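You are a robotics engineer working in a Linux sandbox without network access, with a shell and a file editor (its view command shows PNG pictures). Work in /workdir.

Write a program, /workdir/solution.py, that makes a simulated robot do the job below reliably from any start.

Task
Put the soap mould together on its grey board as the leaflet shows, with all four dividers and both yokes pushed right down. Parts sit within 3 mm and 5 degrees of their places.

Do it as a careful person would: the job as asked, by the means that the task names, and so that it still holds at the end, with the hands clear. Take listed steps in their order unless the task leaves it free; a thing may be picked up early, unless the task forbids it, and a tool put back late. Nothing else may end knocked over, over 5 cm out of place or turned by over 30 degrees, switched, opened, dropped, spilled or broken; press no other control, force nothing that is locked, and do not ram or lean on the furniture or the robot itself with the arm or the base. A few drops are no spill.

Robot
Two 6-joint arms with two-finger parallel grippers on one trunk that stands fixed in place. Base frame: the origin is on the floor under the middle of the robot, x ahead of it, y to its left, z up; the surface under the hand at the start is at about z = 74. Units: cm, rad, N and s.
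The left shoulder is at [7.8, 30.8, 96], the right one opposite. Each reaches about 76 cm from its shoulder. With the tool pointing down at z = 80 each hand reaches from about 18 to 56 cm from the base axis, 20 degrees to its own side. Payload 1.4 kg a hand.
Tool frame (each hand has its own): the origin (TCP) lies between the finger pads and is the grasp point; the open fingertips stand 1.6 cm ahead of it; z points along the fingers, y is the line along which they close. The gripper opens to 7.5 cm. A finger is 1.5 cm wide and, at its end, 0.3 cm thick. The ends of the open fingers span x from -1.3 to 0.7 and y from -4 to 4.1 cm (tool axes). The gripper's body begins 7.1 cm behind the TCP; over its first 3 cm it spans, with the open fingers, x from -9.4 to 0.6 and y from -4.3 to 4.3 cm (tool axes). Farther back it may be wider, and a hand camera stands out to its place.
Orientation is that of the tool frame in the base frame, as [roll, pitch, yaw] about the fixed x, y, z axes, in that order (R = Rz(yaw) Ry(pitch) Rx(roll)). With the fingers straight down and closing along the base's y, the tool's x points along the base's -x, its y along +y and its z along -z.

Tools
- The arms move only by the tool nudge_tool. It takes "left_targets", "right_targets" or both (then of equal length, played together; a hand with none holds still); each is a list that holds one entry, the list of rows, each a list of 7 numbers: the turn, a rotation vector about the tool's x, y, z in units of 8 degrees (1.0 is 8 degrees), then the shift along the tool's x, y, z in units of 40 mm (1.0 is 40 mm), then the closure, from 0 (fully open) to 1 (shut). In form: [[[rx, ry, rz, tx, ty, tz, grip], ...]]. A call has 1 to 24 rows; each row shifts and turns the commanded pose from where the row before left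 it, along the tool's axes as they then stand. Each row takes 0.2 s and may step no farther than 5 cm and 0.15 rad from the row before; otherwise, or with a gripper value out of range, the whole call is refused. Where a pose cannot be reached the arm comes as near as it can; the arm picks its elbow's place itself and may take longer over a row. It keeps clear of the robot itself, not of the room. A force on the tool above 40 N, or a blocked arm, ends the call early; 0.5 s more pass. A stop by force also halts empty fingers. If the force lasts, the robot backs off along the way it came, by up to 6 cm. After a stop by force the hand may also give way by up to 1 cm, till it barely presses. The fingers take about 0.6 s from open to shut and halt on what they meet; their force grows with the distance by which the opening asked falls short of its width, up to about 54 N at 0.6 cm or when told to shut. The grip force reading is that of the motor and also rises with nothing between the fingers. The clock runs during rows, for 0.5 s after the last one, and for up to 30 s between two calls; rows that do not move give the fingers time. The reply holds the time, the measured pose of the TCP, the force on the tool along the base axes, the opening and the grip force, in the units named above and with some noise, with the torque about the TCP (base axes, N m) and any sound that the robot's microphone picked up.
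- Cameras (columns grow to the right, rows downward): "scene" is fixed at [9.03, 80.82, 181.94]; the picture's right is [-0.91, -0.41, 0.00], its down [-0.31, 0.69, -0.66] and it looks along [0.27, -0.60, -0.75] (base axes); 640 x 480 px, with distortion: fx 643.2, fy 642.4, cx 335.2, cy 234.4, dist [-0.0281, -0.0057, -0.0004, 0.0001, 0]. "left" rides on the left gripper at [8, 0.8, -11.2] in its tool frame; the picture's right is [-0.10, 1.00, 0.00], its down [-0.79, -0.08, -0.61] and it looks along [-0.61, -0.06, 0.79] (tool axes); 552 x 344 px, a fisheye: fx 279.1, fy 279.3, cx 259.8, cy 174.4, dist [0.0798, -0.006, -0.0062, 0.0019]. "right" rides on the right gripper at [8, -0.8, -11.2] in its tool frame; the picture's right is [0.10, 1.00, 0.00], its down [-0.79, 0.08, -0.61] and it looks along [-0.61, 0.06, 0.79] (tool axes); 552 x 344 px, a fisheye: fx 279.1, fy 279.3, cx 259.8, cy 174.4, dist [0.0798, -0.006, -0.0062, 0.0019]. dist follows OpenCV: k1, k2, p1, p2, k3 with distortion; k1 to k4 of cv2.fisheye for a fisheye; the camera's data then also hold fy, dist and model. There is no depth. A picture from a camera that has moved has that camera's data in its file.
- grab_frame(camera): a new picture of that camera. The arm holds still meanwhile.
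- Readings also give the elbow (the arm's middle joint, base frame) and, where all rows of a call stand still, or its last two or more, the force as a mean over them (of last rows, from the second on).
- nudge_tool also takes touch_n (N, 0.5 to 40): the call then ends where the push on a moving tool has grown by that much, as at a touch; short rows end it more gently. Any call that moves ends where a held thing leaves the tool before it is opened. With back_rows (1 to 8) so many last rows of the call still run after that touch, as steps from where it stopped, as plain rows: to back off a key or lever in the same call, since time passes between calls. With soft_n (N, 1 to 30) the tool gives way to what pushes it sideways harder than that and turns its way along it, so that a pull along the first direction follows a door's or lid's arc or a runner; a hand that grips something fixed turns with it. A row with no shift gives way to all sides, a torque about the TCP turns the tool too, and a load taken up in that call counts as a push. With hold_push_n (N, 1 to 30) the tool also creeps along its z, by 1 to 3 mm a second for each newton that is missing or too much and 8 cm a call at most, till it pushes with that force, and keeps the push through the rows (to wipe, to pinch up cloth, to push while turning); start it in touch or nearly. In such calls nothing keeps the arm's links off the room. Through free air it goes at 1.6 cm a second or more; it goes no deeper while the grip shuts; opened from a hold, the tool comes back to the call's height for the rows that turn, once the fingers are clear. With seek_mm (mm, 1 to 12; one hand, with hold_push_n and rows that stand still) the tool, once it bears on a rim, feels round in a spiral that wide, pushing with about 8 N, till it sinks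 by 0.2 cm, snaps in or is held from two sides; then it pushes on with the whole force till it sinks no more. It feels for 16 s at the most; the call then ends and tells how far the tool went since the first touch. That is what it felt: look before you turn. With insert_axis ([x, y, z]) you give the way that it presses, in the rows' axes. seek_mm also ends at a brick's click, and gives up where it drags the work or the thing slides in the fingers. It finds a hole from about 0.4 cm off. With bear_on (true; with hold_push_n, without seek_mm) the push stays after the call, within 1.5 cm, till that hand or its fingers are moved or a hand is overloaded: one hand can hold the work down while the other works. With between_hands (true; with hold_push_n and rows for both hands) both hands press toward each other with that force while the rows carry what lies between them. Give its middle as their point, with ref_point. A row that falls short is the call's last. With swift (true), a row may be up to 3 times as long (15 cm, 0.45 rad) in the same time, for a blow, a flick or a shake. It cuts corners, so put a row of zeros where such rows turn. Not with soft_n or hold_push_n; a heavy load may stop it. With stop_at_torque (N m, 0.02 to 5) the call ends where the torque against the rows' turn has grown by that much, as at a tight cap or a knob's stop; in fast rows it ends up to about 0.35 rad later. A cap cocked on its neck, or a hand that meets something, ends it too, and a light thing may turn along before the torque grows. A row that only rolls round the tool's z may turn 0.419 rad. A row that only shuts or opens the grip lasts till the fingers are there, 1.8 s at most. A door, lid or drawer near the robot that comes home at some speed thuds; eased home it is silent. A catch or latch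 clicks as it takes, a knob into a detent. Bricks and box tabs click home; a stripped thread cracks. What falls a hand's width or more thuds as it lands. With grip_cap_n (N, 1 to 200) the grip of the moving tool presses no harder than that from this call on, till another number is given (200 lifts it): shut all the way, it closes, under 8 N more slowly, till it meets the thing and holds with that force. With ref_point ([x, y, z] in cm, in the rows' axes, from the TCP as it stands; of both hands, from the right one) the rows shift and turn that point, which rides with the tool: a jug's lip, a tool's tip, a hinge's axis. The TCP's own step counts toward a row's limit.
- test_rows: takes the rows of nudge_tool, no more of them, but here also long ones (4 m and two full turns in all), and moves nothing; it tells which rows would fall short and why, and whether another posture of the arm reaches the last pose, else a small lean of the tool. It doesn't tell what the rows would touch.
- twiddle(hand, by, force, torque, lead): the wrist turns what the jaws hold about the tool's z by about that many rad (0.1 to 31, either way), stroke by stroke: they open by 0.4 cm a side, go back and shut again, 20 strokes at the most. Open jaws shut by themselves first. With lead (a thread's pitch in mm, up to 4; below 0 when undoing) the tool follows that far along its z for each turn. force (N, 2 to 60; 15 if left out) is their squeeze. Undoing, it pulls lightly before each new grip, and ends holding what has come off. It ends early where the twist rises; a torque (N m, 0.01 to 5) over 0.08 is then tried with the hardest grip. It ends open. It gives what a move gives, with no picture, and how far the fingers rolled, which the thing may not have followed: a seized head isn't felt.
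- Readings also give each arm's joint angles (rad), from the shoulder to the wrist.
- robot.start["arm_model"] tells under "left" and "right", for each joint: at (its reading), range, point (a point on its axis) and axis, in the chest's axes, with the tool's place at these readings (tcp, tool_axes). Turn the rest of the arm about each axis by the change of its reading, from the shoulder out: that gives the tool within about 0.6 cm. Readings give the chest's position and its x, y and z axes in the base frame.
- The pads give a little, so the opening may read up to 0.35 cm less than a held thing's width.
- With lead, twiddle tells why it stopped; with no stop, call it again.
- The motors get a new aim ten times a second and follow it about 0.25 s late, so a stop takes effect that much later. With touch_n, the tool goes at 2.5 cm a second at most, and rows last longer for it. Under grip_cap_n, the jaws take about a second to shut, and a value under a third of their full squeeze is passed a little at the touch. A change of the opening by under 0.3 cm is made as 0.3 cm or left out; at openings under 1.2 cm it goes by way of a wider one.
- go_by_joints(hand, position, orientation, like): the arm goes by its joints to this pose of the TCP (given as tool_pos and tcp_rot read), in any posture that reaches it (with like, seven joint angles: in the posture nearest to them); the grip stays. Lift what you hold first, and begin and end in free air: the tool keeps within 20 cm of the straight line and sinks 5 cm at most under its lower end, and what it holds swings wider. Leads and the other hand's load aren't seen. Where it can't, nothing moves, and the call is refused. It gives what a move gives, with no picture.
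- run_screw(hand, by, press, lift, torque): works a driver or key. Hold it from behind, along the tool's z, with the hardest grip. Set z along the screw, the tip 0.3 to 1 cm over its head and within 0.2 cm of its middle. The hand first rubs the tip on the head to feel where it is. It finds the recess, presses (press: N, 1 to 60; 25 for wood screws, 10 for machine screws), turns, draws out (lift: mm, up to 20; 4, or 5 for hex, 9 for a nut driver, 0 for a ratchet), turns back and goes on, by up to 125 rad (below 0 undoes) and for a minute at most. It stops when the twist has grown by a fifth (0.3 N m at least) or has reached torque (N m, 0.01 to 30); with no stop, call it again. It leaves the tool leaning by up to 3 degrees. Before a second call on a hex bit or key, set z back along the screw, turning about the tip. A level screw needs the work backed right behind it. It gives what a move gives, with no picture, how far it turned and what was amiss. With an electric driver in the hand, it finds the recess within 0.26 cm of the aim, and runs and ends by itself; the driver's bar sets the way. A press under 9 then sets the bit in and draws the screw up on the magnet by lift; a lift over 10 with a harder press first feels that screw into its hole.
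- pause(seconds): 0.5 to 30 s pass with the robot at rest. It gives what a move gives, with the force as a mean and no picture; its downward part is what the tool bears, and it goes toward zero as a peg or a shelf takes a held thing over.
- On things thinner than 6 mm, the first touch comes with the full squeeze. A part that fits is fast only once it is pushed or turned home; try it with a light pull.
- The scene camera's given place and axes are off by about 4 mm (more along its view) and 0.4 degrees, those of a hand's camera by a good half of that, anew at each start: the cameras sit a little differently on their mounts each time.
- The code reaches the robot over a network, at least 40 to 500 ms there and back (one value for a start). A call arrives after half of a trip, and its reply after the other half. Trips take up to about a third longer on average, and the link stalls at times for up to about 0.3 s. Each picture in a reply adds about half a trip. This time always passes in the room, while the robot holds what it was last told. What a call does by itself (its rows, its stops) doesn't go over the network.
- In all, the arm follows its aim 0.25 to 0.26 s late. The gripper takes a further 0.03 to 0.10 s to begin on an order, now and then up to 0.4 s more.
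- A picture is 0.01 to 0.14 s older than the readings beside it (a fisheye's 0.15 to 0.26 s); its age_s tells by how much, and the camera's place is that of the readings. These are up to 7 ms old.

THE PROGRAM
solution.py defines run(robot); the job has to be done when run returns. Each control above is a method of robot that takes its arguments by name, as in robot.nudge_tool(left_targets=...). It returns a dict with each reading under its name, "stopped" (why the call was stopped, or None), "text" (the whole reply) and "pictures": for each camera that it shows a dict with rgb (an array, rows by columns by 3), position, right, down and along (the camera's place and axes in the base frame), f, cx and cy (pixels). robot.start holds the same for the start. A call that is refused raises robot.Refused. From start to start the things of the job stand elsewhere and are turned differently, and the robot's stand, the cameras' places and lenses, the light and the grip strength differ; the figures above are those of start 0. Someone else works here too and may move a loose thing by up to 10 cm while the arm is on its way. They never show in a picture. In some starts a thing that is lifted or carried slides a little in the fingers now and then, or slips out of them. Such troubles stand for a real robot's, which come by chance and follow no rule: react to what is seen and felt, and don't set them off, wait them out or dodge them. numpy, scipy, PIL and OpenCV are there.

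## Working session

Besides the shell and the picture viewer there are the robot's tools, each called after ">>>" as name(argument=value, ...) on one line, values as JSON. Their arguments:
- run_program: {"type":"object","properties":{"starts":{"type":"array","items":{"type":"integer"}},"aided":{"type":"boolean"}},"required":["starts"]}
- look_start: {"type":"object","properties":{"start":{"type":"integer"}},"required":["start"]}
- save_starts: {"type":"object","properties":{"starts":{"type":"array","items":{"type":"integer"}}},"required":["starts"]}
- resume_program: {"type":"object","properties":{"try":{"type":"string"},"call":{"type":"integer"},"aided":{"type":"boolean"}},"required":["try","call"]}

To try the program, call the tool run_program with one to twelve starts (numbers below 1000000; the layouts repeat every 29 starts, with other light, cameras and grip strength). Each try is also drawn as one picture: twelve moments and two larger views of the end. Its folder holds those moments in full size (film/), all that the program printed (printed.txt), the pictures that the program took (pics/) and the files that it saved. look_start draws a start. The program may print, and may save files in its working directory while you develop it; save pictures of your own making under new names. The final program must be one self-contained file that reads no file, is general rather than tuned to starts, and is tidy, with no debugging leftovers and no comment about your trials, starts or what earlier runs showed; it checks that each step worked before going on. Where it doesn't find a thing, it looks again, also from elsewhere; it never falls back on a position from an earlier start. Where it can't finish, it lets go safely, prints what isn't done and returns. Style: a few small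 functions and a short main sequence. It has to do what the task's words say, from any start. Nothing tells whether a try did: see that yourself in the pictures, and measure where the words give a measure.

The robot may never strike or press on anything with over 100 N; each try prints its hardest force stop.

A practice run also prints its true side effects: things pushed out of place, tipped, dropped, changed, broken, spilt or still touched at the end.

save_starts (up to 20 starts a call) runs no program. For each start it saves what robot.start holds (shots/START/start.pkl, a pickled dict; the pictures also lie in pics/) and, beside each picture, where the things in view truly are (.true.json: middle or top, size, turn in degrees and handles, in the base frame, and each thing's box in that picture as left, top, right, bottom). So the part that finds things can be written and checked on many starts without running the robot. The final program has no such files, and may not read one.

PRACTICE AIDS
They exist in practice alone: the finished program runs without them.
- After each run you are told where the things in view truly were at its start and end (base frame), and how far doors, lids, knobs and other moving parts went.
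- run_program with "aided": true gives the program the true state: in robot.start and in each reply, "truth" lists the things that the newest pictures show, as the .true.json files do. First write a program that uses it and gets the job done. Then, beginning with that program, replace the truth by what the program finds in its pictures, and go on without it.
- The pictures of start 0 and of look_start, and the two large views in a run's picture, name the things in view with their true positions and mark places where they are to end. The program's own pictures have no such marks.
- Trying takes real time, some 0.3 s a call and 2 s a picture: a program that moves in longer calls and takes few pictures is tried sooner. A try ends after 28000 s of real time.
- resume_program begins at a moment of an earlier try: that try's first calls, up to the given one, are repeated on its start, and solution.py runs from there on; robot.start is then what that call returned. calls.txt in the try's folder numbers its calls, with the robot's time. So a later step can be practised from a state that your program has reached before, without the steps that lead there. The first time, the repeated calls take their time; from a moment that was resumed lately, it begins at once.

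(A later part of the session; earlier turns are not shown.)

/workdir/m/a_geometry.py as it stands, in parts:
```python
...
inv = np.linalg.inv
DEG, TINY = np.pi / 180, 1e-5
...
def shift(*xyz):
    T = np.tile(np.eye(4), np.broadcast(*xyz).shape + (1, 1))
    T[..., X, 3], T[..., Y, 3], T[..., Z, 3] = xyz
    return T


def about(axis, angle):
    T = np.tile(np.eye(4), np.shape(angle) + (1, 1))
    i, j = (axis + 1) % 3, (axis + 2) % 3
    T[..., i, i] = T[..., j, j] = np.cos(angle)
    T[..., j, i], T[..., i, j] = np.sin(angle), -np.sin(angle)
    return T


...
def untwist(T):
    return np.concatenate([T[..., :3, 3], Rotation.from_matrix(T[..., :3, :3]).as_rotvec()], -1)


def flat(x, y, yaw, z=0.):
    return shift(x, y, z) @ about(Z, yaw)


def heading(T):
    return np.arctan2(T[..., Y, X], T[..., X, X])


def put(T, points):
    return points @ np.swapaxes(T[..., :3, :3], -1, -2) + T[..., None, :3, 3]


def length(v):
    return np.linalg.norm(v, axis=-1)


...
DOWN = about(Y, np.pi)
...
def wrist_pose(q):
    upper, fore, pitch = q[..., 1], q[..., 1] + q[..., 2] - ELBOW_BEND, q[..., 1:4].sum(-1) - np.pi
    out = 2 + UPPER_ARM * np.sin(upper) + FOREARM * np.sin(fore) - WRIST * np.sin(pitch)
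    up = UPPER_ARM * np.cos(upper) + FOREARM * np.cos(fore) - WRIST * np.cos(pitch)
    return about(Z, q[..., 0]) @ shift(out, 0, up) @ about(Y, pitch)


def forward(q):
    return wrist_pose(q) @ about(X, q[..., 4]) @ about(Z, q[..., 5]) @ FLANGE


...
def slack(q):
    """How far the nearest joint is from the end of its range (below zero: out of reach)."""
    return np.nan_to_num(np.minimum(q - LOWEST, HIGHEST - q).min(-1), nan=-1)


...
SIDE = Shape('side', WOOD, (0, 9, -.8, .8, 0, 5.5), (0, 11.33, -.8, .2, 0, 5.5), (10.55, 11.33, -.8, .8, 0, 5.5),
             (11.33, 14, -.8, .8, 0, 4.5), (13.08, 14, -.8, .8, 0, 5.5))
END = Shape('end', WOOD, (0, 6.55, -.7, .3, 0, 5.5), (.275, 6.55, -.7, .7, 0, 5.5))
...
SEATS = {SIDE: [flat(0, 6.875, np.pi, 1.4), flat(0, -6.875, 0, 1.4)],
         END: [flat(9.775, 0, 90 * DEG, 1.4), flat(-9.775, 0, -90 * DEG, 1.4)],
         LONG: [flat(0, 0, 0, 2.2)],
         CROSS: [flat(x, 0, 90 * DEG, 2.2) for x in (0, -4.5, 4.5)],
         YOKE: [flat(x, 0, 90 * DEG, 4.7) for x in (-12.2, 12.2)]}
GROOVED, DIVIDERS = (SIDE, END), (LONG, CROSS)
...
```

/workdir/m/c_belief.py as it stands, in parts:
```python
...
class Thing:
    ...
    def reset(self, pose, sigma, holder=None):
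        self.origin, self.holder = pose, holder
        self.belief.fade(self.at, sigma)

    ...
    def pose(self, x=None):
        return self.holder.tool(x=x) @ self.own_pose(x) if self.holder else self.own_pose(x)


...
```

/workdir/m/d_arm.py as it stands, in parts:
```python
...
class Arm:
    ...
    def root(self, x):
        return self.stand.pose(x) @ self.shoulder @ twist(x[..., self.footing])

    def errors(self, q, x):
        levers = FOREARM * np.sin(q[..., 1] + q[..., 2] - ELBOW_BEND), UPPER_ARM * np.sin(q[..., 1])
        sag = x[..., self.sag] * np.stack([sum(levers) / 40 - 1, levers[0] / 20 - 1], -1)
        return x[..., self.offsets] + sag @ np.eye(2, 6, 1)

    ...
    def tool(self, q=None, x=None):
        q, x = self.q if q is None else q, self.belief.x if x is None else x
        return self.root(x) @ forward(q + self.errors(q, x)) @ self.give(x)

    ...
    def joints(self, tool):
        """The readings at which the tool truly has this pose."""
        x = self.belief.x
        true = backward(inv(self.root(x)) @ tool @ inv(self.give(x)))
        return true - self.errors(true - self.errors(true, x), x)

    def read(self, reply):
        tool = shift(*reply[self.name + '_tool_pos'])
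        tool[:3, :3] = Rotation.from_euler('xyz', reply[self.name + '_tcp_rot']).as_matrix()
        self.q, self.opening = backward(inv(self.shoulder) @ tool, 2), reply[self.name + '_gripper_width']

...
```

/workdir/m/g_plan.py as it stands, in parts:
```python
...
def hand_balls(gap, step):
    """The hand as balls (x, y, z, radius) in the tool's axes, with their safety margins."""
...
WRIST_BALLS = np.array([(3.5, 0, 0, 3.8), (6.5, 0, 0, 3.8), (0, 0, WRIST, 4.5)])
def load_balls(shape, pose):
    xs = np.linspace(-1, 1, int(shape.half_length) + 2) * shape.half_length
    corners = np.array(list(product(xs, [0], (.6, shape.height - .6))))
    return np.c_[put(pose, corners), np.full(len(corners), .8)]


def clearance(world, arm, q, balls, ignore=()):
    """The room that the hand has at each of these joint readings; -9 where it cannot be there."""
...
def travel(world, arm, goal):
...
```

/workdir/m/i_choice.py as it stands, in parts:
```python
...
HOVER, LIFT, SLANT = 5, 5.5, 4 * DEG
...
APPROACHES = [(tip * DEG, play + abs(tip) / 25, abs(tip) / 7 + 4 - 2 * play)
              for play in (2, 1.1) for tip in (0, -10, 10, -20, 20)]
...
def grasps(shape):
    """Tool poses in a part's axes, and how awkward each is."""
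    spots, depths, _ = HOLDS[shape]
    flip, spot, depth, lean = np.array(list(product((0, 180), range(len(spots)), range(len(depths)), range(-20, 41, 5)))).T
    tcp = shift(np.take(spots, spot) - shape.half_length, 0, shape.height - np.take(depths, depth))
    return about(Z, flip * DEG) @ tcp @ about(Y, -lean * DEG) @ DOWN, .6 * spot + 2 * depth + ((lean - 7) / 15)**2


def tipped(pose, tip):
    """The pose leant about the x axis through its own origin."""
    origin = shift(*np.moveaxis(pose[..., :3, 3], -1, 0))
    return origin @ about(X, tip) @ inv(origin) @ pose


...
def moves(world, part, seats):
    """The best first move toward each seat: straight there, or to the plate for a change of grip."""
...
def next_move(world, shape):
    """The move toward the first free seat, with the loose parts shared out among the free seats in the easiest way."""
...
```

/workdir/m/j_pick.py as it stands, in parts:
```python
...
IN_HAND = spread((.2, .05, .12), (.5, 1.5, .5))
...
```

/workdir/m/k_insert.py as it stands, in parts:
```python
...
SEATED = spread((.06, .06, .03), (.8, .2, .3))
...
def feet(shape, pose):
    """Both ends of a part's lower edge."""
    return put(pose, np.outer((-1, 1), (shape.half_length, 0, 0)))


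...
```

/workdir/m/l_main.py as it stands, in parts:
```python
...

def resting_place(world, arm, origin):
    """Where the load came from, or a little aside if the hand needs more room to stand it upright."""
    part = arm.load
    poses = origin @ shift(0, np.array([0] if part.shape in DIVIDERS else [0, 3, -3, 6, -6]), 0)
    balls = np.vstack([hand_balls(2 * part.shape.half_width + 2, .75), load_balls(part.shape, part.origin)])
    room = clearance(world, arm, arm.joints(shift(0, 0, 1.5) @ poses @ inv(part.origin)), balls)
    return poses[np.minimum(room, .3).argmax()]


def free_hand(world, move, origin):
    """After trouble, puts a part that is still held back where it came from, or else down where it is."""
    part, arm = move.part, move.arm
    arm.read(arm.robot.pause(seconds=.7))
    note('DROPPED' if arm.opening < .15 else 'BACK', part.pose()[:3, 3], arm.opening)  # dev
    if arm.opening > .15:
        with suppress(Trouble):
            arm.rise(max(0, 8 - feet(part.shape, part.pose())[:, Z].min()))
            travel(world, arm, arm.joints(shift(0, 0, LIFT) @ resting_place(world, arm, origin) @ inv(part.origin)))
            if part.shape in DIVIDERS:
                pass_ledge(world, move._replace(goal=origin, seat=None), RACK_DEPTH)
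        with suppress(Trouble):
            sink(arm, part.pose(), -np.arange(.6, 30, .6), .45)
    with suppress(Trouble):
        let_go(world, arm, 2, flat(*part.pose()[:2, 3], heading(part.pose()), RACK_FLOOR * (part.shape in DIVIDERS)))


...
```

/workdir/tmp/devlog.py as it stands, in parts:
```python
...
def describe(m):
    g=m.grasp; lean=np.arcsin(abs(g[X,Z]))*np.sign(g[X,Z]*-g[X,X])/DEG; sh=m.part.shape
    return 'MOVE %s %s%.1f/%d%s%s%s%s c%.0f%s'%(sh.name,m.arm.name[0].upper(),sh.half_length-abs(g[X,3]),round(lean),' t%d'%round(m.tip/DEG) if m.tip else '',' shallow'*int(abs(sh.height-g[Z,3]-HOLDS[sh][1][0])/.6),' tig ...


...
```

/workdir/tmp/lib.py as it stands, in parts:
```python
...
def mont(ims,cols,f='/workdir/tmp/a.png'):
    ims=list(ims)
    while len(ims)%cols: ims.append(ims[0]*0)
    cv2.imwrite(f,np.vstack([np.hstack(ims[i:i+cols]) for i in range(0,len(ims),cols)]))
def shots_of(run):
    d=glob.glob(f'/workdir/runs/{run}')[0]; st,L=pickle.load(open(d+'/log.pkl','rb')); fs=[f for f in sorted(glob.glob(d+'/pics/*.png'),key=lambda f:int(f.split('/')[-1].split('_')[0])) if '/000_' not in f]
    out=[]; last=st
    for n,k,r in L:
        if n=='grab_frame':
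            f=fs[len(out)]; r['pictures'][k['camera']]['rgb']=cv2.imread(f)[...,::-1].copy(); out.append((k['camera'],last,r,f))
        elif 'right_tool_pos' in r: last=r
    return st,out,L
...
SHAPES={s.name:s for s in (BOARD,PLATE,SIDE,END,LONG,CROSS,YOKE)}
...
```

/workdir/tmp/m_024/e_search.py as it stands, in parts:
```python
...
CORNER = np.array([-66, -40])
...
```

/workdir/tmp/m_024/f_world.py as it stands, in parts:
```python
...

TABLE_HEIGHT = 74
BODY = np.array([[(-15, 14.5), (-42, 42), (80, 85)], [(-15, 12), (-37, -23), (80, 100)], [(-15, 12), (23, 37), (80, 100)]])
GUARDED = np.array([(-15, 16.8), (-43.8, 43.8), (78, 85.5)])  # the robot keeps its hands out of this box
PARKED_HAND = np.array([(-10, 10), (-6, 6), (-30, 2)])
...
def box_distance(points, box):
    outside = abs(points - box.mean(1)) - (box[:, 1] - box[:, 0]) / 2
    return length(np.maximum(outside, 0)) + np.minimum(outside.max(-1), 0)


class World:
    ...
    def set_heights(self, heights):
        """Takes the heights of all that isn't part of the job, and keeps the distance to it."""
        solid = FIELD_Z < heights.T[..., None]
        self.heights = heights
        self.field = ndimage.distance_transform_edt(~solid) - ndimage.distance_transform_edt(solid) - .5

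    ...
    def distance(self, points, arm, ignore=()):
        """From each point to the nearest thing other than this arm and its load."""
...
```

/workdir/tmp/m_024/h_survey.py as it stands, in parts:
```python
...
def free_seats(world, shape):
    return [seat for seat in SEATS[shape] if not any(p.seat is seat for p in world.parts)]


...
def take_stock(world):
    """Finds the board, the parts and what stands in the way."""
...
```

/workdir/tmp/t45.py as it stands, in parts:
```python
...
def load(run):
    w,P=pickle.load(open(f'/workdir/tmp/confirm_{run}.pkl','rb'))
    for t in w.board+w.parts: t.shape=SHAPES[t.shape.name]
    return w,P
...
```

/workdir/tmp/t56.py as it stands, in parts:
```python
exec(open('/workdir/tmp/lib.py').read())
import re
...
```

```bash
cd /workdir; cat > tmp/mkworlds.py <<'E'
exec(open('/workdir/tmp/lib.py').read())
import os
note=lambda *a:None
best={}
for d in sorted(glob.glob('runs/02[0-6]_start*')):
    if os.path.exists(d+'/log.pkl'): best[int(d.split('start')[1])%29]=d
for lay,d in sorted(best.items())[int(sys.argv[1])::2]:
    st,L=pickle.load(open(d+'/log.pkl','rb')); fs=[f for f in sorted(glob.glob(d+'/pics/*.png'),key=lambda f:int(f.split('/')[-1].split('_')[0])) if '/000_' not in f]
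    class R:
        start=st; i=0; k=0; Refused=KeyError
        def __getattr__(s,name):
            def call(**kw):
                while name!='grab_frame' and L[R.i][0] not in (name,'grab_frame'): R.i+=1
                if name!='grab_frame' and L[R.i][0]=='grab_frame': return L[R.i-1][2]
                while L[R.i][0]!=name: R.i+=1
                n,k,r=L[R.i]; R.i+=1
                if n=='grab_frame':
                    r['pictures'][k['camera']]['rgb']=cv2.imread(fs[R.k])[...,::-1].copy(); R.k+=1
                return r
            return call
    try:
        w=World(R()); take_stock(w)
        for a in w.arms: a.robot=None
        w.field=None; pickle.dump(w,open(f'tmp/w_{lay}.pkl','wb')); print(lay,d,len(w.parts),flush=True)
    except Exception as e: print(lay,d,'ERR',repr(e))
E
(python3 tmp/mkworlds.py 0 & python3 tmp/mkworlds.py 1; wait) 2>&1 | sort -n | tr '\n' ';'
```

```text
Still running in the background as job /tmp/bash_jobs.1000/7c7ac403beb0 (pid 16650).
```

```bash
cd /workdir; python3 - <<'E'
s=open('m/l_main.py').read()
a=s.index('def resting_place'); b=s.index('def free_hand')
s=s[:a]+'''def resting_place(world, arm, origin):
    """The nearest place to where the load came from, on the table, at which the hand has room to stand it upright."""
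    part = arm.load
    along, across, turn = np.array(list(product(range(-12, 13, 3), range(-12, 13, 2), (-3, 0, 3)))).T
    poses = origin @ flat(along, across, 10 * turn * DEG)
    balls = np.vstack([hand_balls(2 * part.shape.half_width + 2, .75), load_balls(part.shape, part.origin)])
    room = clearance(world, arm, arm.joints(shift(0, 0, 1.5) @ poses @ inv(part.origin)), balls)
    room[feet(part.shape, poses)[..., Y].min(1) < min(TABLE_FRONT, feet(part.shape, origin)[:, Y].min() - .1)] = -9
    return poses[np.argmax(np.minimum(room, .3) - .02 * length(np.c_[along, across, turn]))]


'''+s[b:]
s=s.replace("""            travel(world, arm, arm.joints(shift(0, 0, LIFT) @ resting_place(world, arm, origin) @ inv(part.origin)))
""","""            place = origin if part.shape in DIVIDERS else resting_place(world, arm, origin)
            travel(world, arm, arm.joints(shift(0, 0, LIFT) @ place @ inv(part.origin)))
""")
open('m/l_main.py','w').write(s)
s=open('m/f_world.py').read()
s=s.replace("TABLE_HEIGHT = 74\n","TABLE_HEIGHT = 74\nTABLE_FRONT = -14  # the table's top reaches at least this far from the board's middle\n")
open('m/f_world.py','w').write(s)
E
cat > tmp/t61.py <<'E'
exec(open('/workdir/tmp/lib.py').read())
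note=lambda *a:None
exec('def describe'+open('tmp/devlog.py').read().split('def describe')[1].split('class _Log')[0])
def load_world(lay):
    w=pickle.load(open(f'tmp/w_{lay}.pkl','rb')); w.set_heights(w.heights)
    for t in w.board+w.parts: t.shape=SHAPES[t.shape.name]
    return w
for lay in map(int,sys.argv[1:]):
    w=load_world(lay); o=f'{lay}: '
    while True:
        sh=[s for s in SEATS if free_seats(w,s)]
        if not sh: break
        m=next_move(w,sh[0]); part,arm=m.part,m.arm; origin=part.pose()
        if part.shape not in DIVIDERS:
            part.reset(inv(m.grasp),IN_HAND,arm); arm.load=part
            p=resting_place(w,arm,origin); d=untwist(inv(origin)@p)
            balls = np.vstack([hand_balls(2 * part.shape.half_width + 2, .75), load_balls(part.shape, part.origin)])
            r=clearance(w, arm, arm.joints(shift(0, 0, 1.5) @ np.array([origin,p]) @ inv(part.origin)), balls)
            if length(d)>.01 or r[1]<.2: o+='[%s d %.0f %.0f %.0f room %.2f>%.2f] '%(describe(m)[5:],d[0],d[1],d[5]/DEG,*r)
            arm.load=None
        part.reset(m.goal if m.seat is None else m.seat,SEATED); part.seat=m.seat
    print(o,flush=True)
E
sleep 240; cat /tmp/bash_jobs.1000/7c7ac403beb0/stdout; ls tmp/w_*.pkl | wc -l
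```

```text
0 runs/026_start116 10;1 runs/024_start117 10;2 runs/025_start89 10;3 runs/022_start61 10;4 runs/023_start91 10;5 runs/024_start121 10;6 runs/025_start122 10;8 runs/024_start124 10;9 runs/021_start67 10;10 runs/026_start126 10;11 runs/025_start127 10;12 runs/024_start128 10;13 runs/026_start100 10;14 runs/025_start101 10;15 runs/023_start102 10;16 runs/026_start132 10;17 runs/023_start104 10;18 runs/023_start105 10;19 runs/026_start135 10;20 runs/023_start107 10;21 runs/023_start108 10;22 runs/026_start138 10;23 runs/023_start110 10;24 runs/021_start82 10;25 runs/024_start141 10;26 runs/022_start55 10;27 runs/024_start143 10;27
```

```bash
cd /workdir; (timeout 550 python3 tmp/t61.py 0 1 2 3 4 5 6 8 9 10 11 12 13 & timeout 550 python3 tmp/t61.py 22 14 15 16 17 18 19 20 21 23 24 25 26 27; wait) 2>&1 | sort -n
```

```text
    m=next_move(w,sh[0]); part,arm=m.part,m.arm; origin=part.pose()
    raise Trouble(f'no way to bring a {shape.name} to its place')
  File "/workdir/m/i_choice.py", line 95, in next_move
  File "/workdir/tmp/t61.py", line 13, in <module>
0: [side R9.0/20 t-10 c4 d -0 2 -0 room -9.00>0.67] [end R3.3/35 shallow shallow shallow tight c13 d 3 4 -30 room -0.21>0.96] 
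Traceback (most recent call last):
Trouble: no way to bring a end to its place
1: [end R4.8/-5 t-20 c10 d -0 2 -0 room -9.00>0.49] 
2: 
3: [yoke L6.0/5 t-20 shallow c7 d -3 4 -0 room -2.79>1.01] 
4: [end R4.8/20 t-20 c6 d -6 2 -0 room -3.52>0.29] 
5: [end R3.3/25 c3 d -0 0 -30 room -0.58>0.95] 
14: 
15: [side R9.0/10 t-20 shallow tight c8 d -9 -2 -0 room -3.15>-0.40] 
16: [end R4.8/25 t10 c5 d -3 -2 0 room -1.59>0.53] 
17: 
18: [end R3.3/30 c8 d -0 2 0 room 0.03>0.16] 
19: 
20: 
21: 
22: [end R4.8/5 t-20 c4 d -6 4 0 room -2.51>0.38] 
23: [end R4.8/5 t-10 c3 d -0 2 30 room -2.30>0.68] 
24: [end R4.8/0 t-10 c3 d 0 2 0 room -0.20>0.99] [yoke L6.0/20 t20 shallow c9 d 0 -4 0 room -2.04>1.29] 
25: [end R4.8/10 t-10 shallow shallow shallow tight c16 d -12 2 -0 room -9.00>-0.21] 
26: [side L7.5/0 c3 d -6 -10 0 room -0.10>0.31] [side R9.0/5 c1 d 0 2 -0 room 0.09>0.43] [end R4.8/5 t10 c2 d -0 -2 0 room -0.28>1.23] [end R4.8/10 t10 c3 d 6 -4 -30 room -1.26>1.06] [yoke R6.0/-5 t10 shallow c7 d 3 -0 -0 room -1.02>0.70] 
27: 
```

```bash
cd /workdir; for r in 025_start122 026_start116 023_start102 024_start141 022_start55; do echo $r $(grep MOVE runs/$r/notes.txt | cut -d' ' -f3- | head -7 | tr '\n' '|'); done
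cat > tmp/t62.py <<'E'
src=open('/workdir/tmp/t61.py').read(); exec(src.split('for lay in map')[0])
ims=[]
for lay in map(int,sys.argv[1:]):
    w=load_world(lay); im=cv2.applyColorMap(np.clip(w.heights*12,0,255).astype(np.uint8),cv2.COLORMAP_VIRIDIS); im=cv2.resize(im,None,fx=6,fy=6,interpolation=cv2.INTER_NEAREST)
    for t in w.board+w.parts:
        s=t.shape; c=put(t.pose(),np.array([(x*s.half_length,y*s.half_width,0) for x,y in ((1,1),(1,-1),(-1,-1),(-1,1))]))[:,:2]
        cv2.polylines(im,[((c-CORNER+.5)*6).astype(np.int32)],True,(0,0,255))
    for a in w.arms: cv2.circle(im,tuple(((a.root(w.belief.x)[:2,3]-CORNER+.5)*6).astype(int)),8,(255,255,255))
    im=im[::-1].copy(); cv2.putText(im,str(lay),(5,25),0,.8,(0,0,255),2); ims.append(im)
mont(ims,2)
E
python3 tmp/t62.py 6 0 25 26
```

```text
025_start122 side R9.0/15 c4|side R6.0/15 tight c6|side R9.0/10 c1|end R4.8/20 t-10 c4|end R3.3/10 t-10 shallow c7|end R4.8/-10 t-10 c6|long divider R5.6/5 c1|
026_start116 side L6.0/35 in7 c13|side R9.0/20 t-10 c4|side R6.0/25 c4|end R4.8/10 c1|end R3.3/35 shallow shallow shallow tight c13|long divider R5.6/20 c3|cross divider R2.4/15 c1|
023_start102 side R9.0/10 t-20 shallow tight c8|side L9.0/15 c1|end R4.8/5 c1|end R4.8/10 tight c5|long divider R5.6/5 c1|cross divider R2.4/15 c1|cross divider R2.4/15 c1|
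024_start141 side L6.0/25 c7|side L9.0/5 c1|end R4.8/5 c1|end R4.8/10 t-10 shallow shallow shallow c16|long divider R5.6/5 c1|cross divider R2.4/10 c1|cross divider R2.4/15 c1|
022_start55 side L7.5/0 c3|side R9.0/5 c1|end R4.8/5 t10 c2|end R4.8/10 t10 c3|long divider R5.6/5 c1|cross divider R2.4/10 c1|cross divider R2.4/15 c1|
```

View /workdir/tmp/a.png

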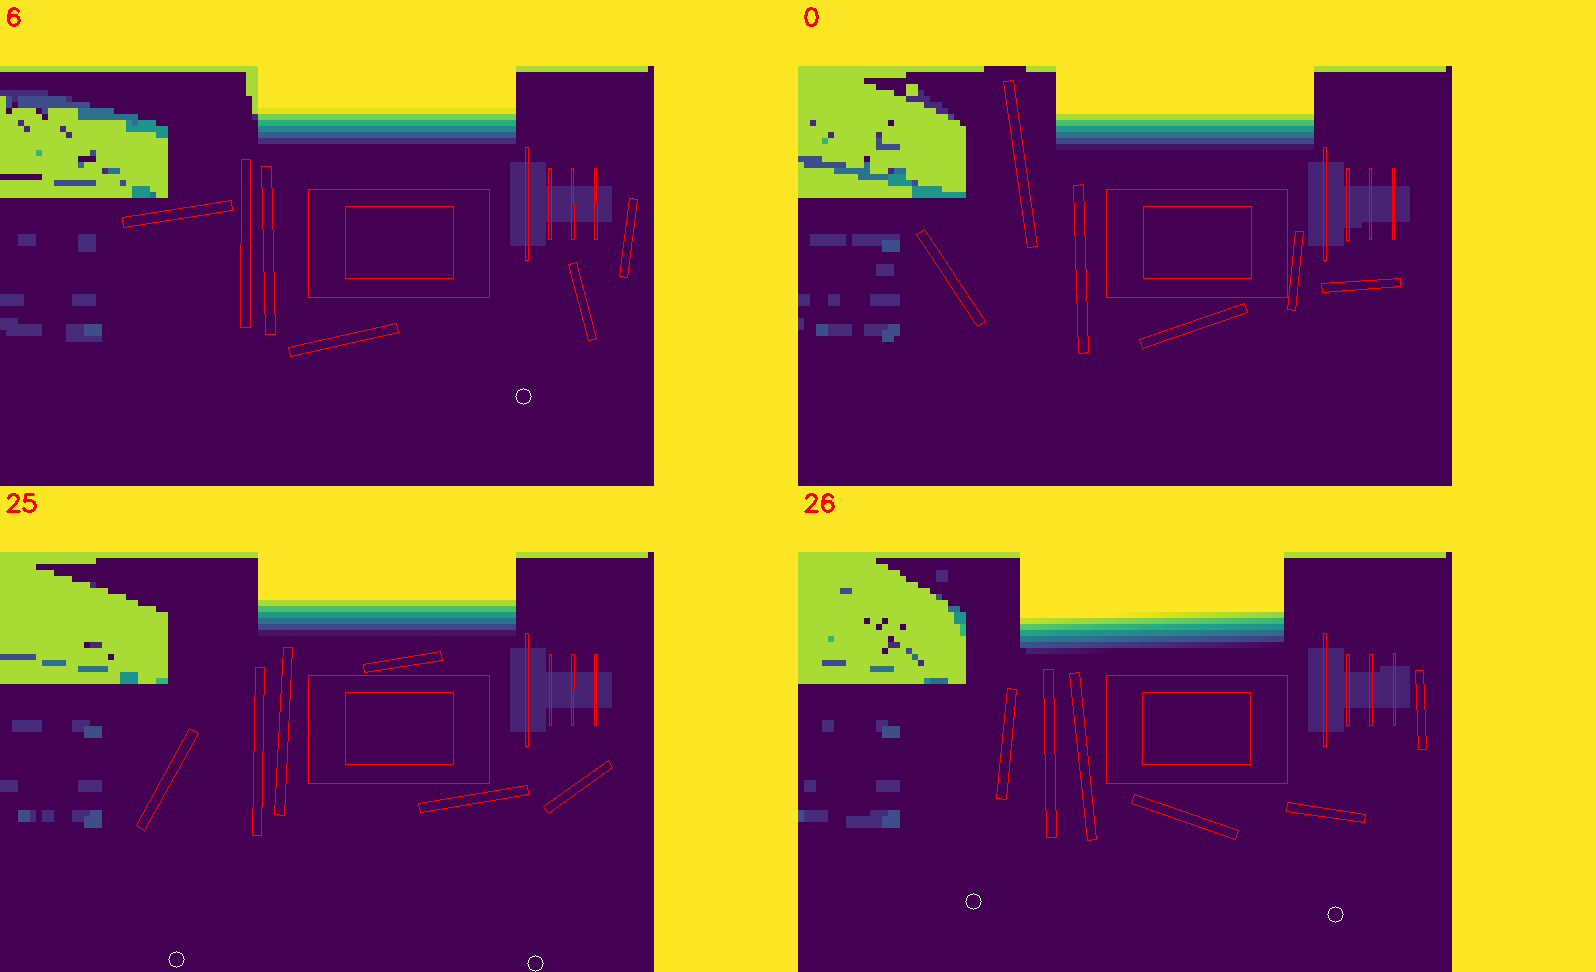

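```bash
cd /workdir; cat > tmp/t63.py <<'E'
src=open('/workdir/tmp/t61.py').read(); exec(src.split('for lay in map')[0])
w=load_world(6); print([a.tied for a in w.arms]); print(np.argmax(w.heights[40,70:]>90)+70-66)
for k in range(6):
    sh=[s for s in SEATS if free_seats(w,s)]
    if sh[0] is END:
        for p in w.parts:
            if p.shape is END and p.seat is None: print('  ',p.pose()[:2,3],heading(p.pose())/DEG,[describe(m) for m in moves(w,p,free_seats(w,END))])
    m=next_move(w,sh[0]); part=m.part; print(describe(m))
    part.reset(m.goal if m.seat is None else m.seat,SEATED); part.seat=m.seat
E
python3 tmp/t63.py 2>&1 | head -12;  grep "MOVE\|TROUBLE" runs/025_start122/notes.txt | head -12; grep -h "MOVE end" runs/02*_start{35,64,93,122}/notes.txt
```

```text
[np.True_, False]
43
MOVE side R9.0/20 c4
MOVE side R9.0/5 c1
   [38.23  0.88] 82.88353437474592 ['MOVE end R4.8/20 t-10 c4', 'MOVE end R4.8/20 t-10 c14*']
   [30.6  -9.79] -75.00825266316218 ['MOVE end R4.8/-20 cinf', 'MOVE end R4.8/-20 cinf']
MOVE end R4.8/20 t-10 c4
   [30.6  -9.79] -75.00825266316218 ['MOVE end R4.8/-20 cinf']
Traceback (most recent call last):
  File "/workdir/tmp/t63.py", line 8, in <module>
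    m=next_move(w,sh[0]); part=m.part; print(describe(m))
  File "/workdir/m/i_choice.py", line 95, in next_move
[42] MOVE side R9.0/15 c4
[87] TROUBLE forced side
[87] MOVE side R6.0/15 tight c6
[125] MOVE side R9.0/10 c1
[165] MOVE end R4.8/20 t-10 c4
[204] TROUBLE forced end
[204] MOVE end R3.3/10 t-10 shallow c7
[238] MOVE end R4.8/-10 t-10 c6
[271] MOVE long divider R5.6/5 c1
[320] TROUBLE forced long divider
[320] MOVE long divider R4.3/5 c3
[353] MOVE cross divider R2.4/10 c1
[103] MOVE end R4.8/-10 c4
[150] MOVE end R4.8/0 t-20 c4
[231] MOVE end R4.8/-10 t-10 tight c5
[110] MOVE end R4.8/20 t-10 c4
[142] MOVE end R4.8/-10 t-10 tight c6
[165] MOVE end R4.8/20 t-10 c4
[204] MOVE end R3.3/10 t-10 shallow c7
[238] MOVE end R4.8/-10 t-10 c6grep: runs/02*_start93/notes.txt: No such file or directory
```

```bash
cd /workdir; cat > tmp/t64.py <<'E'
src=open('/workdir/tmp/t61.py').read(); exec(src.split('for lay in map')[0])
w=load_world(6); arm=w.arms[0]; print(arm.root(w.belief.x)[:3,3], w.belief.x[arm.offsets]/DEG, w.stand.pose())
for p in w.parts:
    if p.shape is SIDE: p.reset(free_seats(w,SIDE)[0],SEATED); p.seat=free_seats(w,SIDE)[0]
part=[p for p in w.parts if p.shape is END and p.pose()[1,3]<-5][0]
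for flip in 0,180:
  for spot in 4.8,3.3:
   for lean in -30,-20,-10,0,10:
    for tip in -20,-10,0,10:
        g=about(Z,flip*DEG)@shift(spot-6.55,0,5.5-2.2)@about(Y,-lean*DEG)@DOWN; tools=part.pose()@tipped(g,tip*DEG)
        q=arm.joints(np.array([tools,shift(0,0,5)@tools]))
        if slack(q).min()>-.15: print(flip,spot,lean,tip,(q[1]/DEG).round(),slack(q),clearance(w,arm,q,hand_balls(1.4+1.1+abs(tip)/25,.75),[part]))
E
python3 tmp/t64.py 2>&1 | head -70
```

```text
[ 20.75 -25.6   21.21] [-0.92  0.75 -2.24 -0.22  1.5   0.53] [[ -0.72  -0.7    0.     3.99]
 [  0.7   -0.72   0.   -51.64]
 [  0.     0.     1.   -74.07]
 [  0.     0.     0.     1.  ]]
0 4.8 -30 -20 [-112.    6.  153.   37.   30.  -99.] [0.19 0.22] [-10.7   -5.38]
0 4.8 -30 -10 [-111.   -3.  160.   29.   29. -101.] [0.05 0.1 ] [-10.34  -3.86]
0 4.8 -30 0 [-110.  -12.  167.   21.   27. -102.] [-0.08 -0.02] [-9.   -4.78]
0 4.8 -20 -20 [-105.    4.  150.   42.   22. -106.] [0.18 0.18] [-7.31 -4.93]
0 4.8 -20 -10 [-103.   -6.  157.   35.   20. -108.] [0.09 0.13] [-8.28 -2.16]
0 4.8 -20 0 [-100.  -16.  164.   28.   16. -111.] [-0.05  0.04] [-9.   -2.26]
0 4.8 -10 -20 [ -98.    4.  145.   48.   14. -112.] [0.08 0.07] [-4.02 -3.71]
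0 4.8 -10 -10 [ -95.   -6.  152.   41.   11. -115.] [0.01 0.01] [-5.47 -0.95]
0 4.8 -10 0 [ -91.  -16.  159.   34.    6. -119.] [-0.06 -0.06] [-9. -9.]
0 4.8 -10 10 [ -86.  -26.  166.   28.    0. -124.] [-0.13 -0.14] [-9. -9.]
0 4.8 0 -20 [ -92.    6.  140.   53.    7. -117.] [-0.02 -0.02] [-9. -9.]
0 4.8 0 -10 [ -88.   -3.  147.   47.    3. -122.] [-0.1  -0.11] [-9. -9.]
0 4.8 10 -20 [ -86.   10.  135.   59.    0. -123.] [-0.12 -0.12] [-9. -9.]
0 3.3 -30 -20 [-107.    6.  154.   35.   31. -105.] [0.18 0.19] [-9.9  -4.39]
0 3.3 -30 -10 [-106.   -3.  160.   26.   29. -107.] [0.05 0.1 ] [-10.24  -3.94]
0 3.3 -30 0 [-104.  -12.  167.   17.   26. -109.] [-0.09 -0.02] [-9. -9.]
0 3.3 -20 -20 [-101.    4.  149.   41.   23. -110.] [0.1 0.1] [-7.34 -3.75]
0 3.3 -20 -10 [ -98.   -6.  156.   33.   20. -113.] [0.05 0.04] [-8.36 -1.2 ]
0 3.3 -20 0 [ -95.  -15.  163.   25.   16. -116.] [-0.04 -0.01] [-9.   -2.05]
0 3.3 -10 -20 [ -95.    5.  144.   47.   15. -115.] [0.01 0.01] [-4.1  -2.88]
0 3.3 -10 -10 [ -91.   -5.  151.   39.   11. -119.] [-0.06 -0.07] [-9. -9.]
0 3.3 -10 0 [ -87.  -14.  158.   33.    6. -124.] [-0.14 -0.14] [-9. -9.]
0 3.3 0 -20 [ -88.    7.  139.   53.    8. -120.] [-0.08 -0.08] [-9. -9.]
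180 4.8 -30 -20 [-67.  31. 120.  66.  -6.  41.] [0.51 0.34] [-1.42 -0.71]
180 4.8 -30 -10 [-64.  27. 125.  61. -11.  34.] [0.61 0.43] [-1.09 -0.19]
180 4.8 -30 0 [-60.  24. 129.  57. -17.  26.] [0.63 0.51] [-0.58  0.5 ]
180 4.8 -30 10 [-56.  22. 132.  53. -23.  18.] [0.57 0.58] [-2.46 -0.4 ]
180 4.8 -20 -20 [-71.  24. 125.  61.  -1.  44.] [0.61 0.43] [-0.38 -0.96]
180 4.8 -20 -10 [-67.  18. 130.  55.  -7.  38.] [0.58 0.53] [ 0.04 -0.37]
180 4.8 -20 0 [-63.  14. 135.  50. -13.  31.] [0.5  0.55] [-2.03  0.4 ]
180 4.8 -20 10 [-58.  12. 139.  46. -20.  24.] [0.42 0.47] [-4.08 -0.54]
180 4.8 -10 -20 [-76.  17. 130.  57.   4.  48.] [0.59 0.51] [-0.48 -1.12]
180 4.8 -10 -10 [-71.  11. 136.  50.  -2.  42.] [0.47 0.53] [-0.82 -0.47]
180 4.8 -10 0 [-66.   5. 141.  44.  -8.  36.] [0.37 0.44] [-3.15 -0.1 ]
180 4.8 -10 10 [-60.   1. 146.  39. -16.  29.] [0.28 0.36] [-4.7  -0.89]
180 4.8 0 -20 [-81.  11. 134.  53.  10.  52.] [0.49 0.56] [-0.81 -1.19]
180 4.8 0 -10 [-77.   3. 141.  46.   4.  47.] [0.37 0.44] [-1.96 -0.52]
180 4.8 0 0 [-71.  -4. 147.  39.  -2.  41.] [0.25 0.34] [-3.46 -0.55]
180 4.8 0 10 [-64.  -9. 152.  33. -11.  35.] [0.15 0.24] [-5.36 -1.45]
180 4.8 10 -20 [-87.   6. 139.  49.  17.  57.] [0.41 0.48] [-1.88 -1.87]
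180 4.8 10 -10 [-83.  -3. 146.  42.  12.  52.] [0.27 0.36] [-2.88 -0.97]
180 4.8 10 0 [-77. -12. 152.  35.   5.  47.] [0.14 0.24] [-4.41 -0.95]
180 4.8 10 10 [-70. -19. 158.  29.  -3.  41.] [0.02 0.14] [-6.2  -2.18]
180 3.3 -30 -20 [-69.  29. 124.  65.  -7.  42.] [0.54 0.37] [-1.22 -2.28]
180 3.3 -30 -10 [-66.  25. 128.  60. -12.  35.] [0.64 0.46] [-1.13 -1.77]
180 3.3 -30 0 [-62.  21. 132.  55. -18.  28.] [0.57 0.54] [-2.14 -1.07]
180 3.3 -30 10 [-58.  19. 136.  51. -24.  20.] [0.51 0.53] [-4.03 -1.29]
180 3.3 -20 -20 [-73.  22. 128.  60.  -2.  46.] [0.63 0.45] [-1.66 -2.52]
180 3.3 -20 -10 [-69.  16. 133.  54.  -8.  40.] [0.53 0.55] [-1.54 -1.95]
180 3.3 -20 0 [-65.  12. 138.  49. -14.  33.] [0.44 0.49] [-3.59 -1.18]
180 3.3 -20 10 [-60.   9. 142.  44. -20.  25.] [0.36 0.42] [-5.17 -1.79]
180 3.3 -10 -20 [-78.  15. 132.  56.   3.  51.] [0.54 0.52] [-2.05 -2.69]
180 3.3 -10 -10 [-74.   8. 138.  50.  -2.  44.] [0.43 0.49] [-2.38 -2.05]
180 3.3 -10 0 [-69.   3. 144.  44.  -9.  38.] [0.32 0.39] [-3.43 -1.67]
180 3.3 -10 10 [-63.  -2. 149.  38. -16.  31.] [0.23 0.3 ] [-5.11 -2.24]
180 3.3 0 -20 [-84.   9. 136.  53.   9.  55.] [0.46 0.52] [-2.09 -2.75]
180 3.3 0 -10 [-79.   1. 143.  46.   4.  50.] [0.33 0.41] [-3.38 -2.07]
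180 3.3 0 0 [-74.  -6. 149.  39.  -2.  44.] [0.21 0.3 ] [-4.43 -2.12]
180 3.3 0 10 [-67. -12. 155.  34. -10.  38.] [0.1 0.2] [-5.88 -2.64]
180 3.3 10 -20 [-90.   4. 140.  50.  16.  60.] [0.38 0.45] [-3.1 -2.7]
180 3.3 10 -10 [-86.  -5. 147.  43.  11.  55.] [0.24 0.33] [-4.36 -2.52]
180 3.3 10 0 [-81. -14. 154.  36.   5.  50.] [0.11 0.21] [-5.37 -2.51]
180 3.3 10 10 [-74. -22. 160.  30.  -2.  45.] [-0.02  0.1 ] [-6.41 -2.97]
```

```bash
cd /workdir; cat > tmp/t64.py <<'E'
src=open('/workdir/tmp/t61.py').read(); exec(src.split('for lay in map')[0])
w=load_world(6); arm=w.arms[0]
for p in w.parts:
    if p.shape is SIDE: p.reset(free_seats(w,SIDE)[0],SEATED); p.seat=free_seats(w,SIDE)[0]
part=[p for p in w.parts if p.shape is END and p.pose()[1,3]<-5][0]
print(put(inv(w.stand.pose()),part.pose()[None,:3,3]))
for spot in 6.5,4.8:
  for depth in 2.2,1.3,.4:
   for lean in -25,-20,-15,-10:
    for tip in -15,-10,-5:
        g=about(Z,180*DEG)@shift(spot-6.55,0,5.5-depth)@about(Y,-lean*DEG)@DOWN; tools=part.pose()@tipped(g,tip*DEG)
        q=arm.joints(np.array([tools,shift(0,0,5)@tools])); balls=hand_balls(1.4+1.1+abs(tip)/25,.75)
        x=w.belief.x; wrist = arm.root(x) @ wrist_pose(q + arm.errors(q, x))
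        centres = np.hstack([put(arm.tool(q), balls[:, :3]), put(wrist, WRIST_BALLS[:, :3])])
        d=w.distance(centres.reshape(-1, 3), arm, [part]).reshape(len(q), -1)- np.r_[balls[:, 3], WRIST_BALLS[:, 3]]
        guard = box_distance(put(arm.shoulder @ forward(q), balls[:, :3]), GUARDED) - balls[:, 3]
        if min(d.min(),2*guard.min())>-.6: print(spot,depth,lean,tip,d.min(1),np.r_[balls,WRIST_BALLS][d.argmin(1)][:,:3].ravel(),'guard',guard.min(1),balls[guard.argmin(1)][:,:3].ravel())
E
python3 tmp/t64.py 2>&1 | head -50
```

```text
[[ 10.17 -48.54  74.07]]
6.5 2.2 -25 -10 [-0.31  3.92] [-8.5  -3.5  -8.   -9.08 -4.13 -5.9 ] guard [0.83 0.75] [0.6  1.83 1.6  0.6  1.83 1.6 ]
6.5 2.2 -25 -5 [0.12 4.22] [-8.5  -3.5  -8.    0.6   1.73  1.6 ] guard [0.78 0.92] [-0.3   3.5  -8.    0.6   1.73  1.6 ]
6.5 2.2 -20 -15 [-0.01  3.95] [-8.5  -3.5  -8.    0.6   1.93  1.6 ] guard [0.63 0.55] [0.6  1.93 1.6  0.6  1.93 1.6 ]
6.5 2.2 -20 -10 [0.23 4.1 ] [-9.08 -4.13 -5.9   0.6   1.83  1.6 ] guard [0.9  0.71] [0.6  1.83 1.6  0.6  1.83 1.6 ]
6.5 2.2 -20 -5 [0.55 4.26] [-9.08 -4.04 -5.9   0.6   1.73  1.6 ] guard [0.44 0.9 ] [-0.3   3.5  -8.    0.6   1.73  1.6 ]
6.5 2.2 -15 -15 [0.25 3.99] [-9.08 -4.24 -5.9   0.6   1.93  1.6 ] guard [0.71 0.51] [0.6  1.93 1.6  0.6  1.93 1.6 ]
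6.5 2.2 -15 -10 [0.71 4.15] [-9.08 -4.13 -5.9   0.6   1.83  1.6 ] guard [0.73 0.68] [ 0.6   3.74 -4.4   0.6   1.83  1.6 ]
6.5 2.2 -15 -5 [1.18 4.2 ] [-9.08 -4.04 -5.9   0.6   2.99 -2.9 ] guard [0.11 0.87] [-0.3   3.5  -8.    0.6   1.73  1.6 ]
6.5 2.2 -10 -15 [1.06 3.34] [-0.7  -1.93  1.6   6.5   0.    0.  ] guard [0.68 0.48] [0.6  2.19 0.1  0.6  1.93 1.6 ]
6.5 2.2 -10 -10 [1.21 4.2 ] [-0.7  -1.83  1.6   0.6   1.83  1.6 ] guard [0.45 0.66] [-0.3   3.5  -8.    0.6   1.83  1.6 ]
6.5 2.2 -10 -5 [1.36 4.07] [-0.7  -1.73  1.6   0.6   2.99 -2.9 ] guard [-0.22  0.78] [-0.3   3.5  -8.    0.6   2.99 -2.9 ]
6.5 1.3 -25 -15 [-0.02  3.92] [-7.7  -4.24 -5.9   0.6   1.93  1.6 ] guard [0.56 0.61] [0.6  1.93 1.6  0.6  1.93 1.6 ]
6.5 1.3 -25 -10 [0.39 4.06] [-7.7  -4.13 -5.9   0.6   1.83  1.6 ] guard [0.71 0.76] [0.6  1.83 1.6  0.6  1.83 1.6 ]
6.5 1.3 -25 -5 [0.65 4.22] [-9.08 -4.04 -5.9   0.6   1.73  1.6 ] guard [0.88 0.94] [0.6  1.73 1.6  0.6  1.73 1.6 ]
6.5 1.3 -20 -15 [0.29 3.95] [-9.08 -4.24 -5.9   0.6   1.93  1.6 ] guard [0.5  0.56] [0.6  1.93 1.6  0.6  1.93 1.6 ]
6.5 1.3 -20 -10 [0.77 4.1 ] [-9.08 -4.13 -5.9   0.6   1.83  1.6 ] guard [0.66 0.72] [0.6  1.83 1.6  0.6  1.83 1.6 ]
6.5 1.3 -20 -5 [1.23 4.26] [-9.08 -4.04 -5.9   0.6   1.73  1.6 ] guard [0.69 0.91] [-0.3   3.5  -8.    0.6   1.73  1.6 ]
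6.5 1.3 -15 -15 [1.15 3.99] [-9.08 -4.24 -5.9   0.6   1.93  1.6 ] guard [0.45 0.52] [0.6  1.93 1.6  0.6  1.93 1.6 ]
6.5 1.3 -15 -10 [1.6  4.15] [-9.08 -4.13 -5.9   0.6   1.83  1.6 ] guard [0.62 0.69] [0.6  1.83 1.6  0.6  1.83 1.6 ]
6.5 1.3 -15 -5 [2.05 4.32] [-9.08 -4.04 -5.9   0.6   1.73  1.6 ] guard [0.45 0.89] [ 0.6   4.04 -5.9   0.6   1.73  1.6 ]
6.5 1.3 -10 -15 [1.96 3.35] [-0.7  -1.93  1.6   6.5   0.    0.  ] guard [0.42 0.5 ] [0.6  1.93 1.6  0.6  1.93 1.6 ]
6.5 1.3 -10 -10 [2.11 4.2 ] [-0.7  -1.83  1.6   0.6   1.83  1.6 ] guard [0.49 0.68] [ 0.6   3.74 -4.4   0.6   1.83  1.6 ]
6.5 1.3 -10 -5 [2.26 4.28] [-0.7  -1.73  1.6   0.6   2.99 -2.9 ] guard [0.15 0.86] [ 0.6   4.04 -5.9   0.6   2.37 -1.4 ]
6.5 0.4 -25 -15 [0.44 3.92] [-9.08 -4.24 -5.9   0.6   1.93  1.6 ] guard [0.56 0.62] [0.6  1.93 1.6  0.6  1.93 1.6 ]
6.5 0.4 -25 -10 [0.85 4.06] [-9.08 -4.13 -5.9   0.6   1.83  1.6 ] guard [0.71 0.77] [0.6  1.83 1.6  0.6  1.83 1.6 ]
6.5 0.4 -25 -5 [1.26 4.21] [-9.08 -4.04 -5.9   0.6   1.73  1.6 ] guard [0.89 0.95] [0.6  1.73 1.6  0.6  1.73 1.6 ]
6.5 0.4 -20 -15 [1.18 3.95] [-9.08 -4.24 -5.9   0.6   1.93  1.6 ] guard [0.51 0.57] [0.6  1.93 1.6  0.6  1.93 1.6 ]
6.5 0.4 -20 -10 [1.63 4.1 ] [-9.08 -4.13 -5.9   0.6   1.83  1.6 ] guard [0.67 0.74] [0.6  1.83 1.6  0.6  1.83 1.6 ]
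6.5 0.4 -20 -5 [2.07 4.26] [-9.08 -4.04 -5.9   0.6   1.73  1.6 ] guard [0.72 0.92] [ 0.6   3.64 -4.4   0.6   1.73  1.6 ]
6.5 0.4 -15 -15 [2.05 3.99] [-9.08 -4.24 -5.9   0.6   1.93  1.6 ] guard [0.46 0.54] [0.6  1.93 1.6  0.6  1.93 1.6 ]
6.5 0.4 -15 -10 [2.5  4.15] [-9.08 -4.13 -5.9   0.6   1.83  1.6 ] guard [0.63 0.71] [0.6  1.83 1.6  0.6  1.83 1.6 ]
6.5 0.4 -15 -5 [2.94 4.32] [-9.08 -4.04 -5.9   0.6   1.73  1.6 ] guard [0.48 0.91] [ 0.6   3.64 -4.4   0.6   1.73  1.6 ]
6.5 0.4 -10 -15 [2.86 3.35] [-0.7  -1.93  1.6   6.5   0.    0.  ] guard [0.43 0.51] [0.6  1.93 1.6  0.6  1.93 1.6 ]
6.5 0.4 -10 -10 [3.01 4.2 ] [-0.7  -1.83  1.6   0.6   1.83  1.6 ] guard [0.5  0.69] [ 0.6   3.74 -4.4   0.6   1.83  1.6 ]
6.5 0.4 -10 -5 [3.16 4.37] [-0.7  -1.73  1.6   0.6   1.73  1.6 ] guard [0.23 0.9 ] [ 0.6   3.64 -4.4   0.6   1.73  1.6 ]
4.8 2.2 -25 -10 [-0.48  3.19] [-8.5  -3.5  -8.    0.6   1.83  1.6 ] guard [ 0.12 -0.14] [0.6  2.09 0.1  0.6  1.83 1.6 ]
4.8 2.2 -25 -5 [-0.06  3.35] [-8.5  -3.5  -8.    0.6   1.73  1.6 ] guard [-0.11  0.03] [-0.3   3.5  -8.    0.6   1.73  1.6 ]
4.8 2.2 -20 -10 [0.44 3.23] [-8.5  -3.5  -8.    0.6   1.83  1.6 ] guard [ 0.02 -0.18] [0.6  2.09 0.1  0.6  1.83 1.6 ]
4.8 2.2 -15 -10 [1.1  3.28] [-9.08 -4.13 -5.9   0.6   1.83  1.6 ] guard [-0.16 -0.21] [ 0.6   3.74 -4.4   0.6   1.83  1.6 ]
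4.8 1.3 -25 -10 [0.38 3.19] [-8.5  -3.5  -8.    0.6   1.83  1.6 ] guard [-0.19 -0.13] [0.6  1.83 1.6  0.6  1.83 1.6 ]
4.8 1.3 -25 -5 [0.62 3.35] [-9.08 -4.04 -5.9   0.6   1.73  1.6 ] guard [-0.02  0.04] [0.6  1.73 1.6  0.6  1.73 1.6 ]
4.8 1.3 -20 -10 [0.96 3.23] [-9.08 -4.13 -5.9   0.6   1.83  1.6 ] guard [-0.24 -0.17] [0.6  1.83 1.6  0.6  1.83 1.6 ]
4.8 1.3 -20 -5 [1.33 3.39] [-9.08 -4.04 -5.9   0.6   1.73  1.6 ] guard [-0.17  0.02] [ 0.6   3.64 -4.4   0.6   1.73  1.6 ]
4.8 1.3 -15 -10 [1.82 3.28] [-9.08 -4.13 -5.9   0.6   1.83  1.6 ] guard [-0.16 -0.2 ] [0.6  1.83 1.6  0.6  1.83 1.6 ]
4.8 0.4 -25 -10 [0.88 3.19] [-9.08 -4.13 -5.9   0.6   1.83  1.6 ] guard [-0.18 -0.12] [0.6  1.83 1.6  0.6  1.83 1.6 ]
4.8 0.4 -25 -5 [1.25 3.35] [-9.08 -4.04 -5.9   0.6   1.73  1.6 ] guard [-0.01  0.06] [0.6  1.73 1.6  0.6  1.73 1.6 ]
4.8 0.4 -20 -10 [1.74 3.23] [-9.08 -4.13 -5.9   0.6   1.83  1.6 ] guard [-0.23 -0.15] [0.6  1.83 1.6  0.6  1.83 1.6 ]
4.8 0.4 -20 -5 [2.14 3.39] [-9.08 -4.04 -5.9   0.6   1.73  1.6 ] guard [-0.16  0.03] [ 0.6   3.64 -4.4   0.6   1.73  1.6 ]
4.8 0.4 -15 -10 [2.65 3.28] [-9.08 -4.13 -5.9   0.6   1.83  1.6 ] guard [-0.27 -0.18] [0.6  1.83 1.6  0.6  1.83 1.6 ]
```

```bash
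cd /workdir; cat > tmp/t65.py <<'E'
src=open('/workdir/tmp/t61.py').read(); exec(src.split('for lay in map')[0])
# best margin (cm) with which each loose part can be picked, in the state in which it is due
def margin(w,part):
    holds,_=grasps(part.shape); best=(-9,)
    for arm in [a for a in w.arms if a.tied]:
        for tip,play,_ in APPROACHES:
            tools=part.pose()@tipped(holds,tip); q=arm.joints(np.array([tools,shift(0,0,HOVER)@tools])); ok=slack(q).min(0)>.06
            if ok.any():
                r=clearance(w,arm,q[:,ok],hand_balls(2*part.shape.half_width+play,.75),[part]).min(0)
                best=max(best,(r.max(),arm.name[0],round(tip/DEG),int((r>0).sum())))
    return best
for lay in map(int,sys.argv[1:]):
    w=load_world(lay); o=f'{lay}: '
    for sh in SEATS:
        ps=[p for p in w.parts if p.shape is sh]
        while ps:
            ms=[margin(w,p) for p in ps]; i=int(np.argmax([m[0] for m in ms])); p=ps.pop(i)
            if ms[i][0]<1: o+='[%s %s %.2f %s %d n%d] '%(sh.name,p.pose()[:2,3].round(),*ms[i])
            p.seat=free_seats(w,sh)[0]; p.reset(p.seat,SEATED)
    print(o,flush=True)
E
(timeout 570 python3 tmp/t65.py 0 1 2 3 4 5 6 8 9 10 11 12 13 & timeout 570 python3 tmp/t65.py 22 14 15 16 17 18 19 20 21 23 24 25 26 27; wait) 2>&1 | sort -n
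```

```text
0: [end [16. -5.] 0.10 r 0 n2] 
1: 
2: 
3: [yoke [-39.   4.] 0.97 l -10 n14] 
4: 
5: 
6: [end [ 31. -10.] -0.37 r -10 n0] 
8: 
9: 
10: 
11: [yoke [  3. -15.] 0.16 l 10 n4] 
12: [end [ 39. -11.] 0.90 r -20 n59] 
13: [side [-26.   0.] 0.81 l 0 n97] 
14: 
15: [side [-3. 12.] 0.67 l -10 n2] 
16: 
17: 
18: [end [11. 11.] 0.56 r 0 n24] 
19: 
20: 
21: 
22: 
23: 
24: [yoke [-35.  13.] 0.65 l 20 n12] 
25: [end [ 1. 11.] 0.64 r -10 n39] 
26: [yoke [ -2. -15.] 0.60 r 20 n7] 
27: 
```

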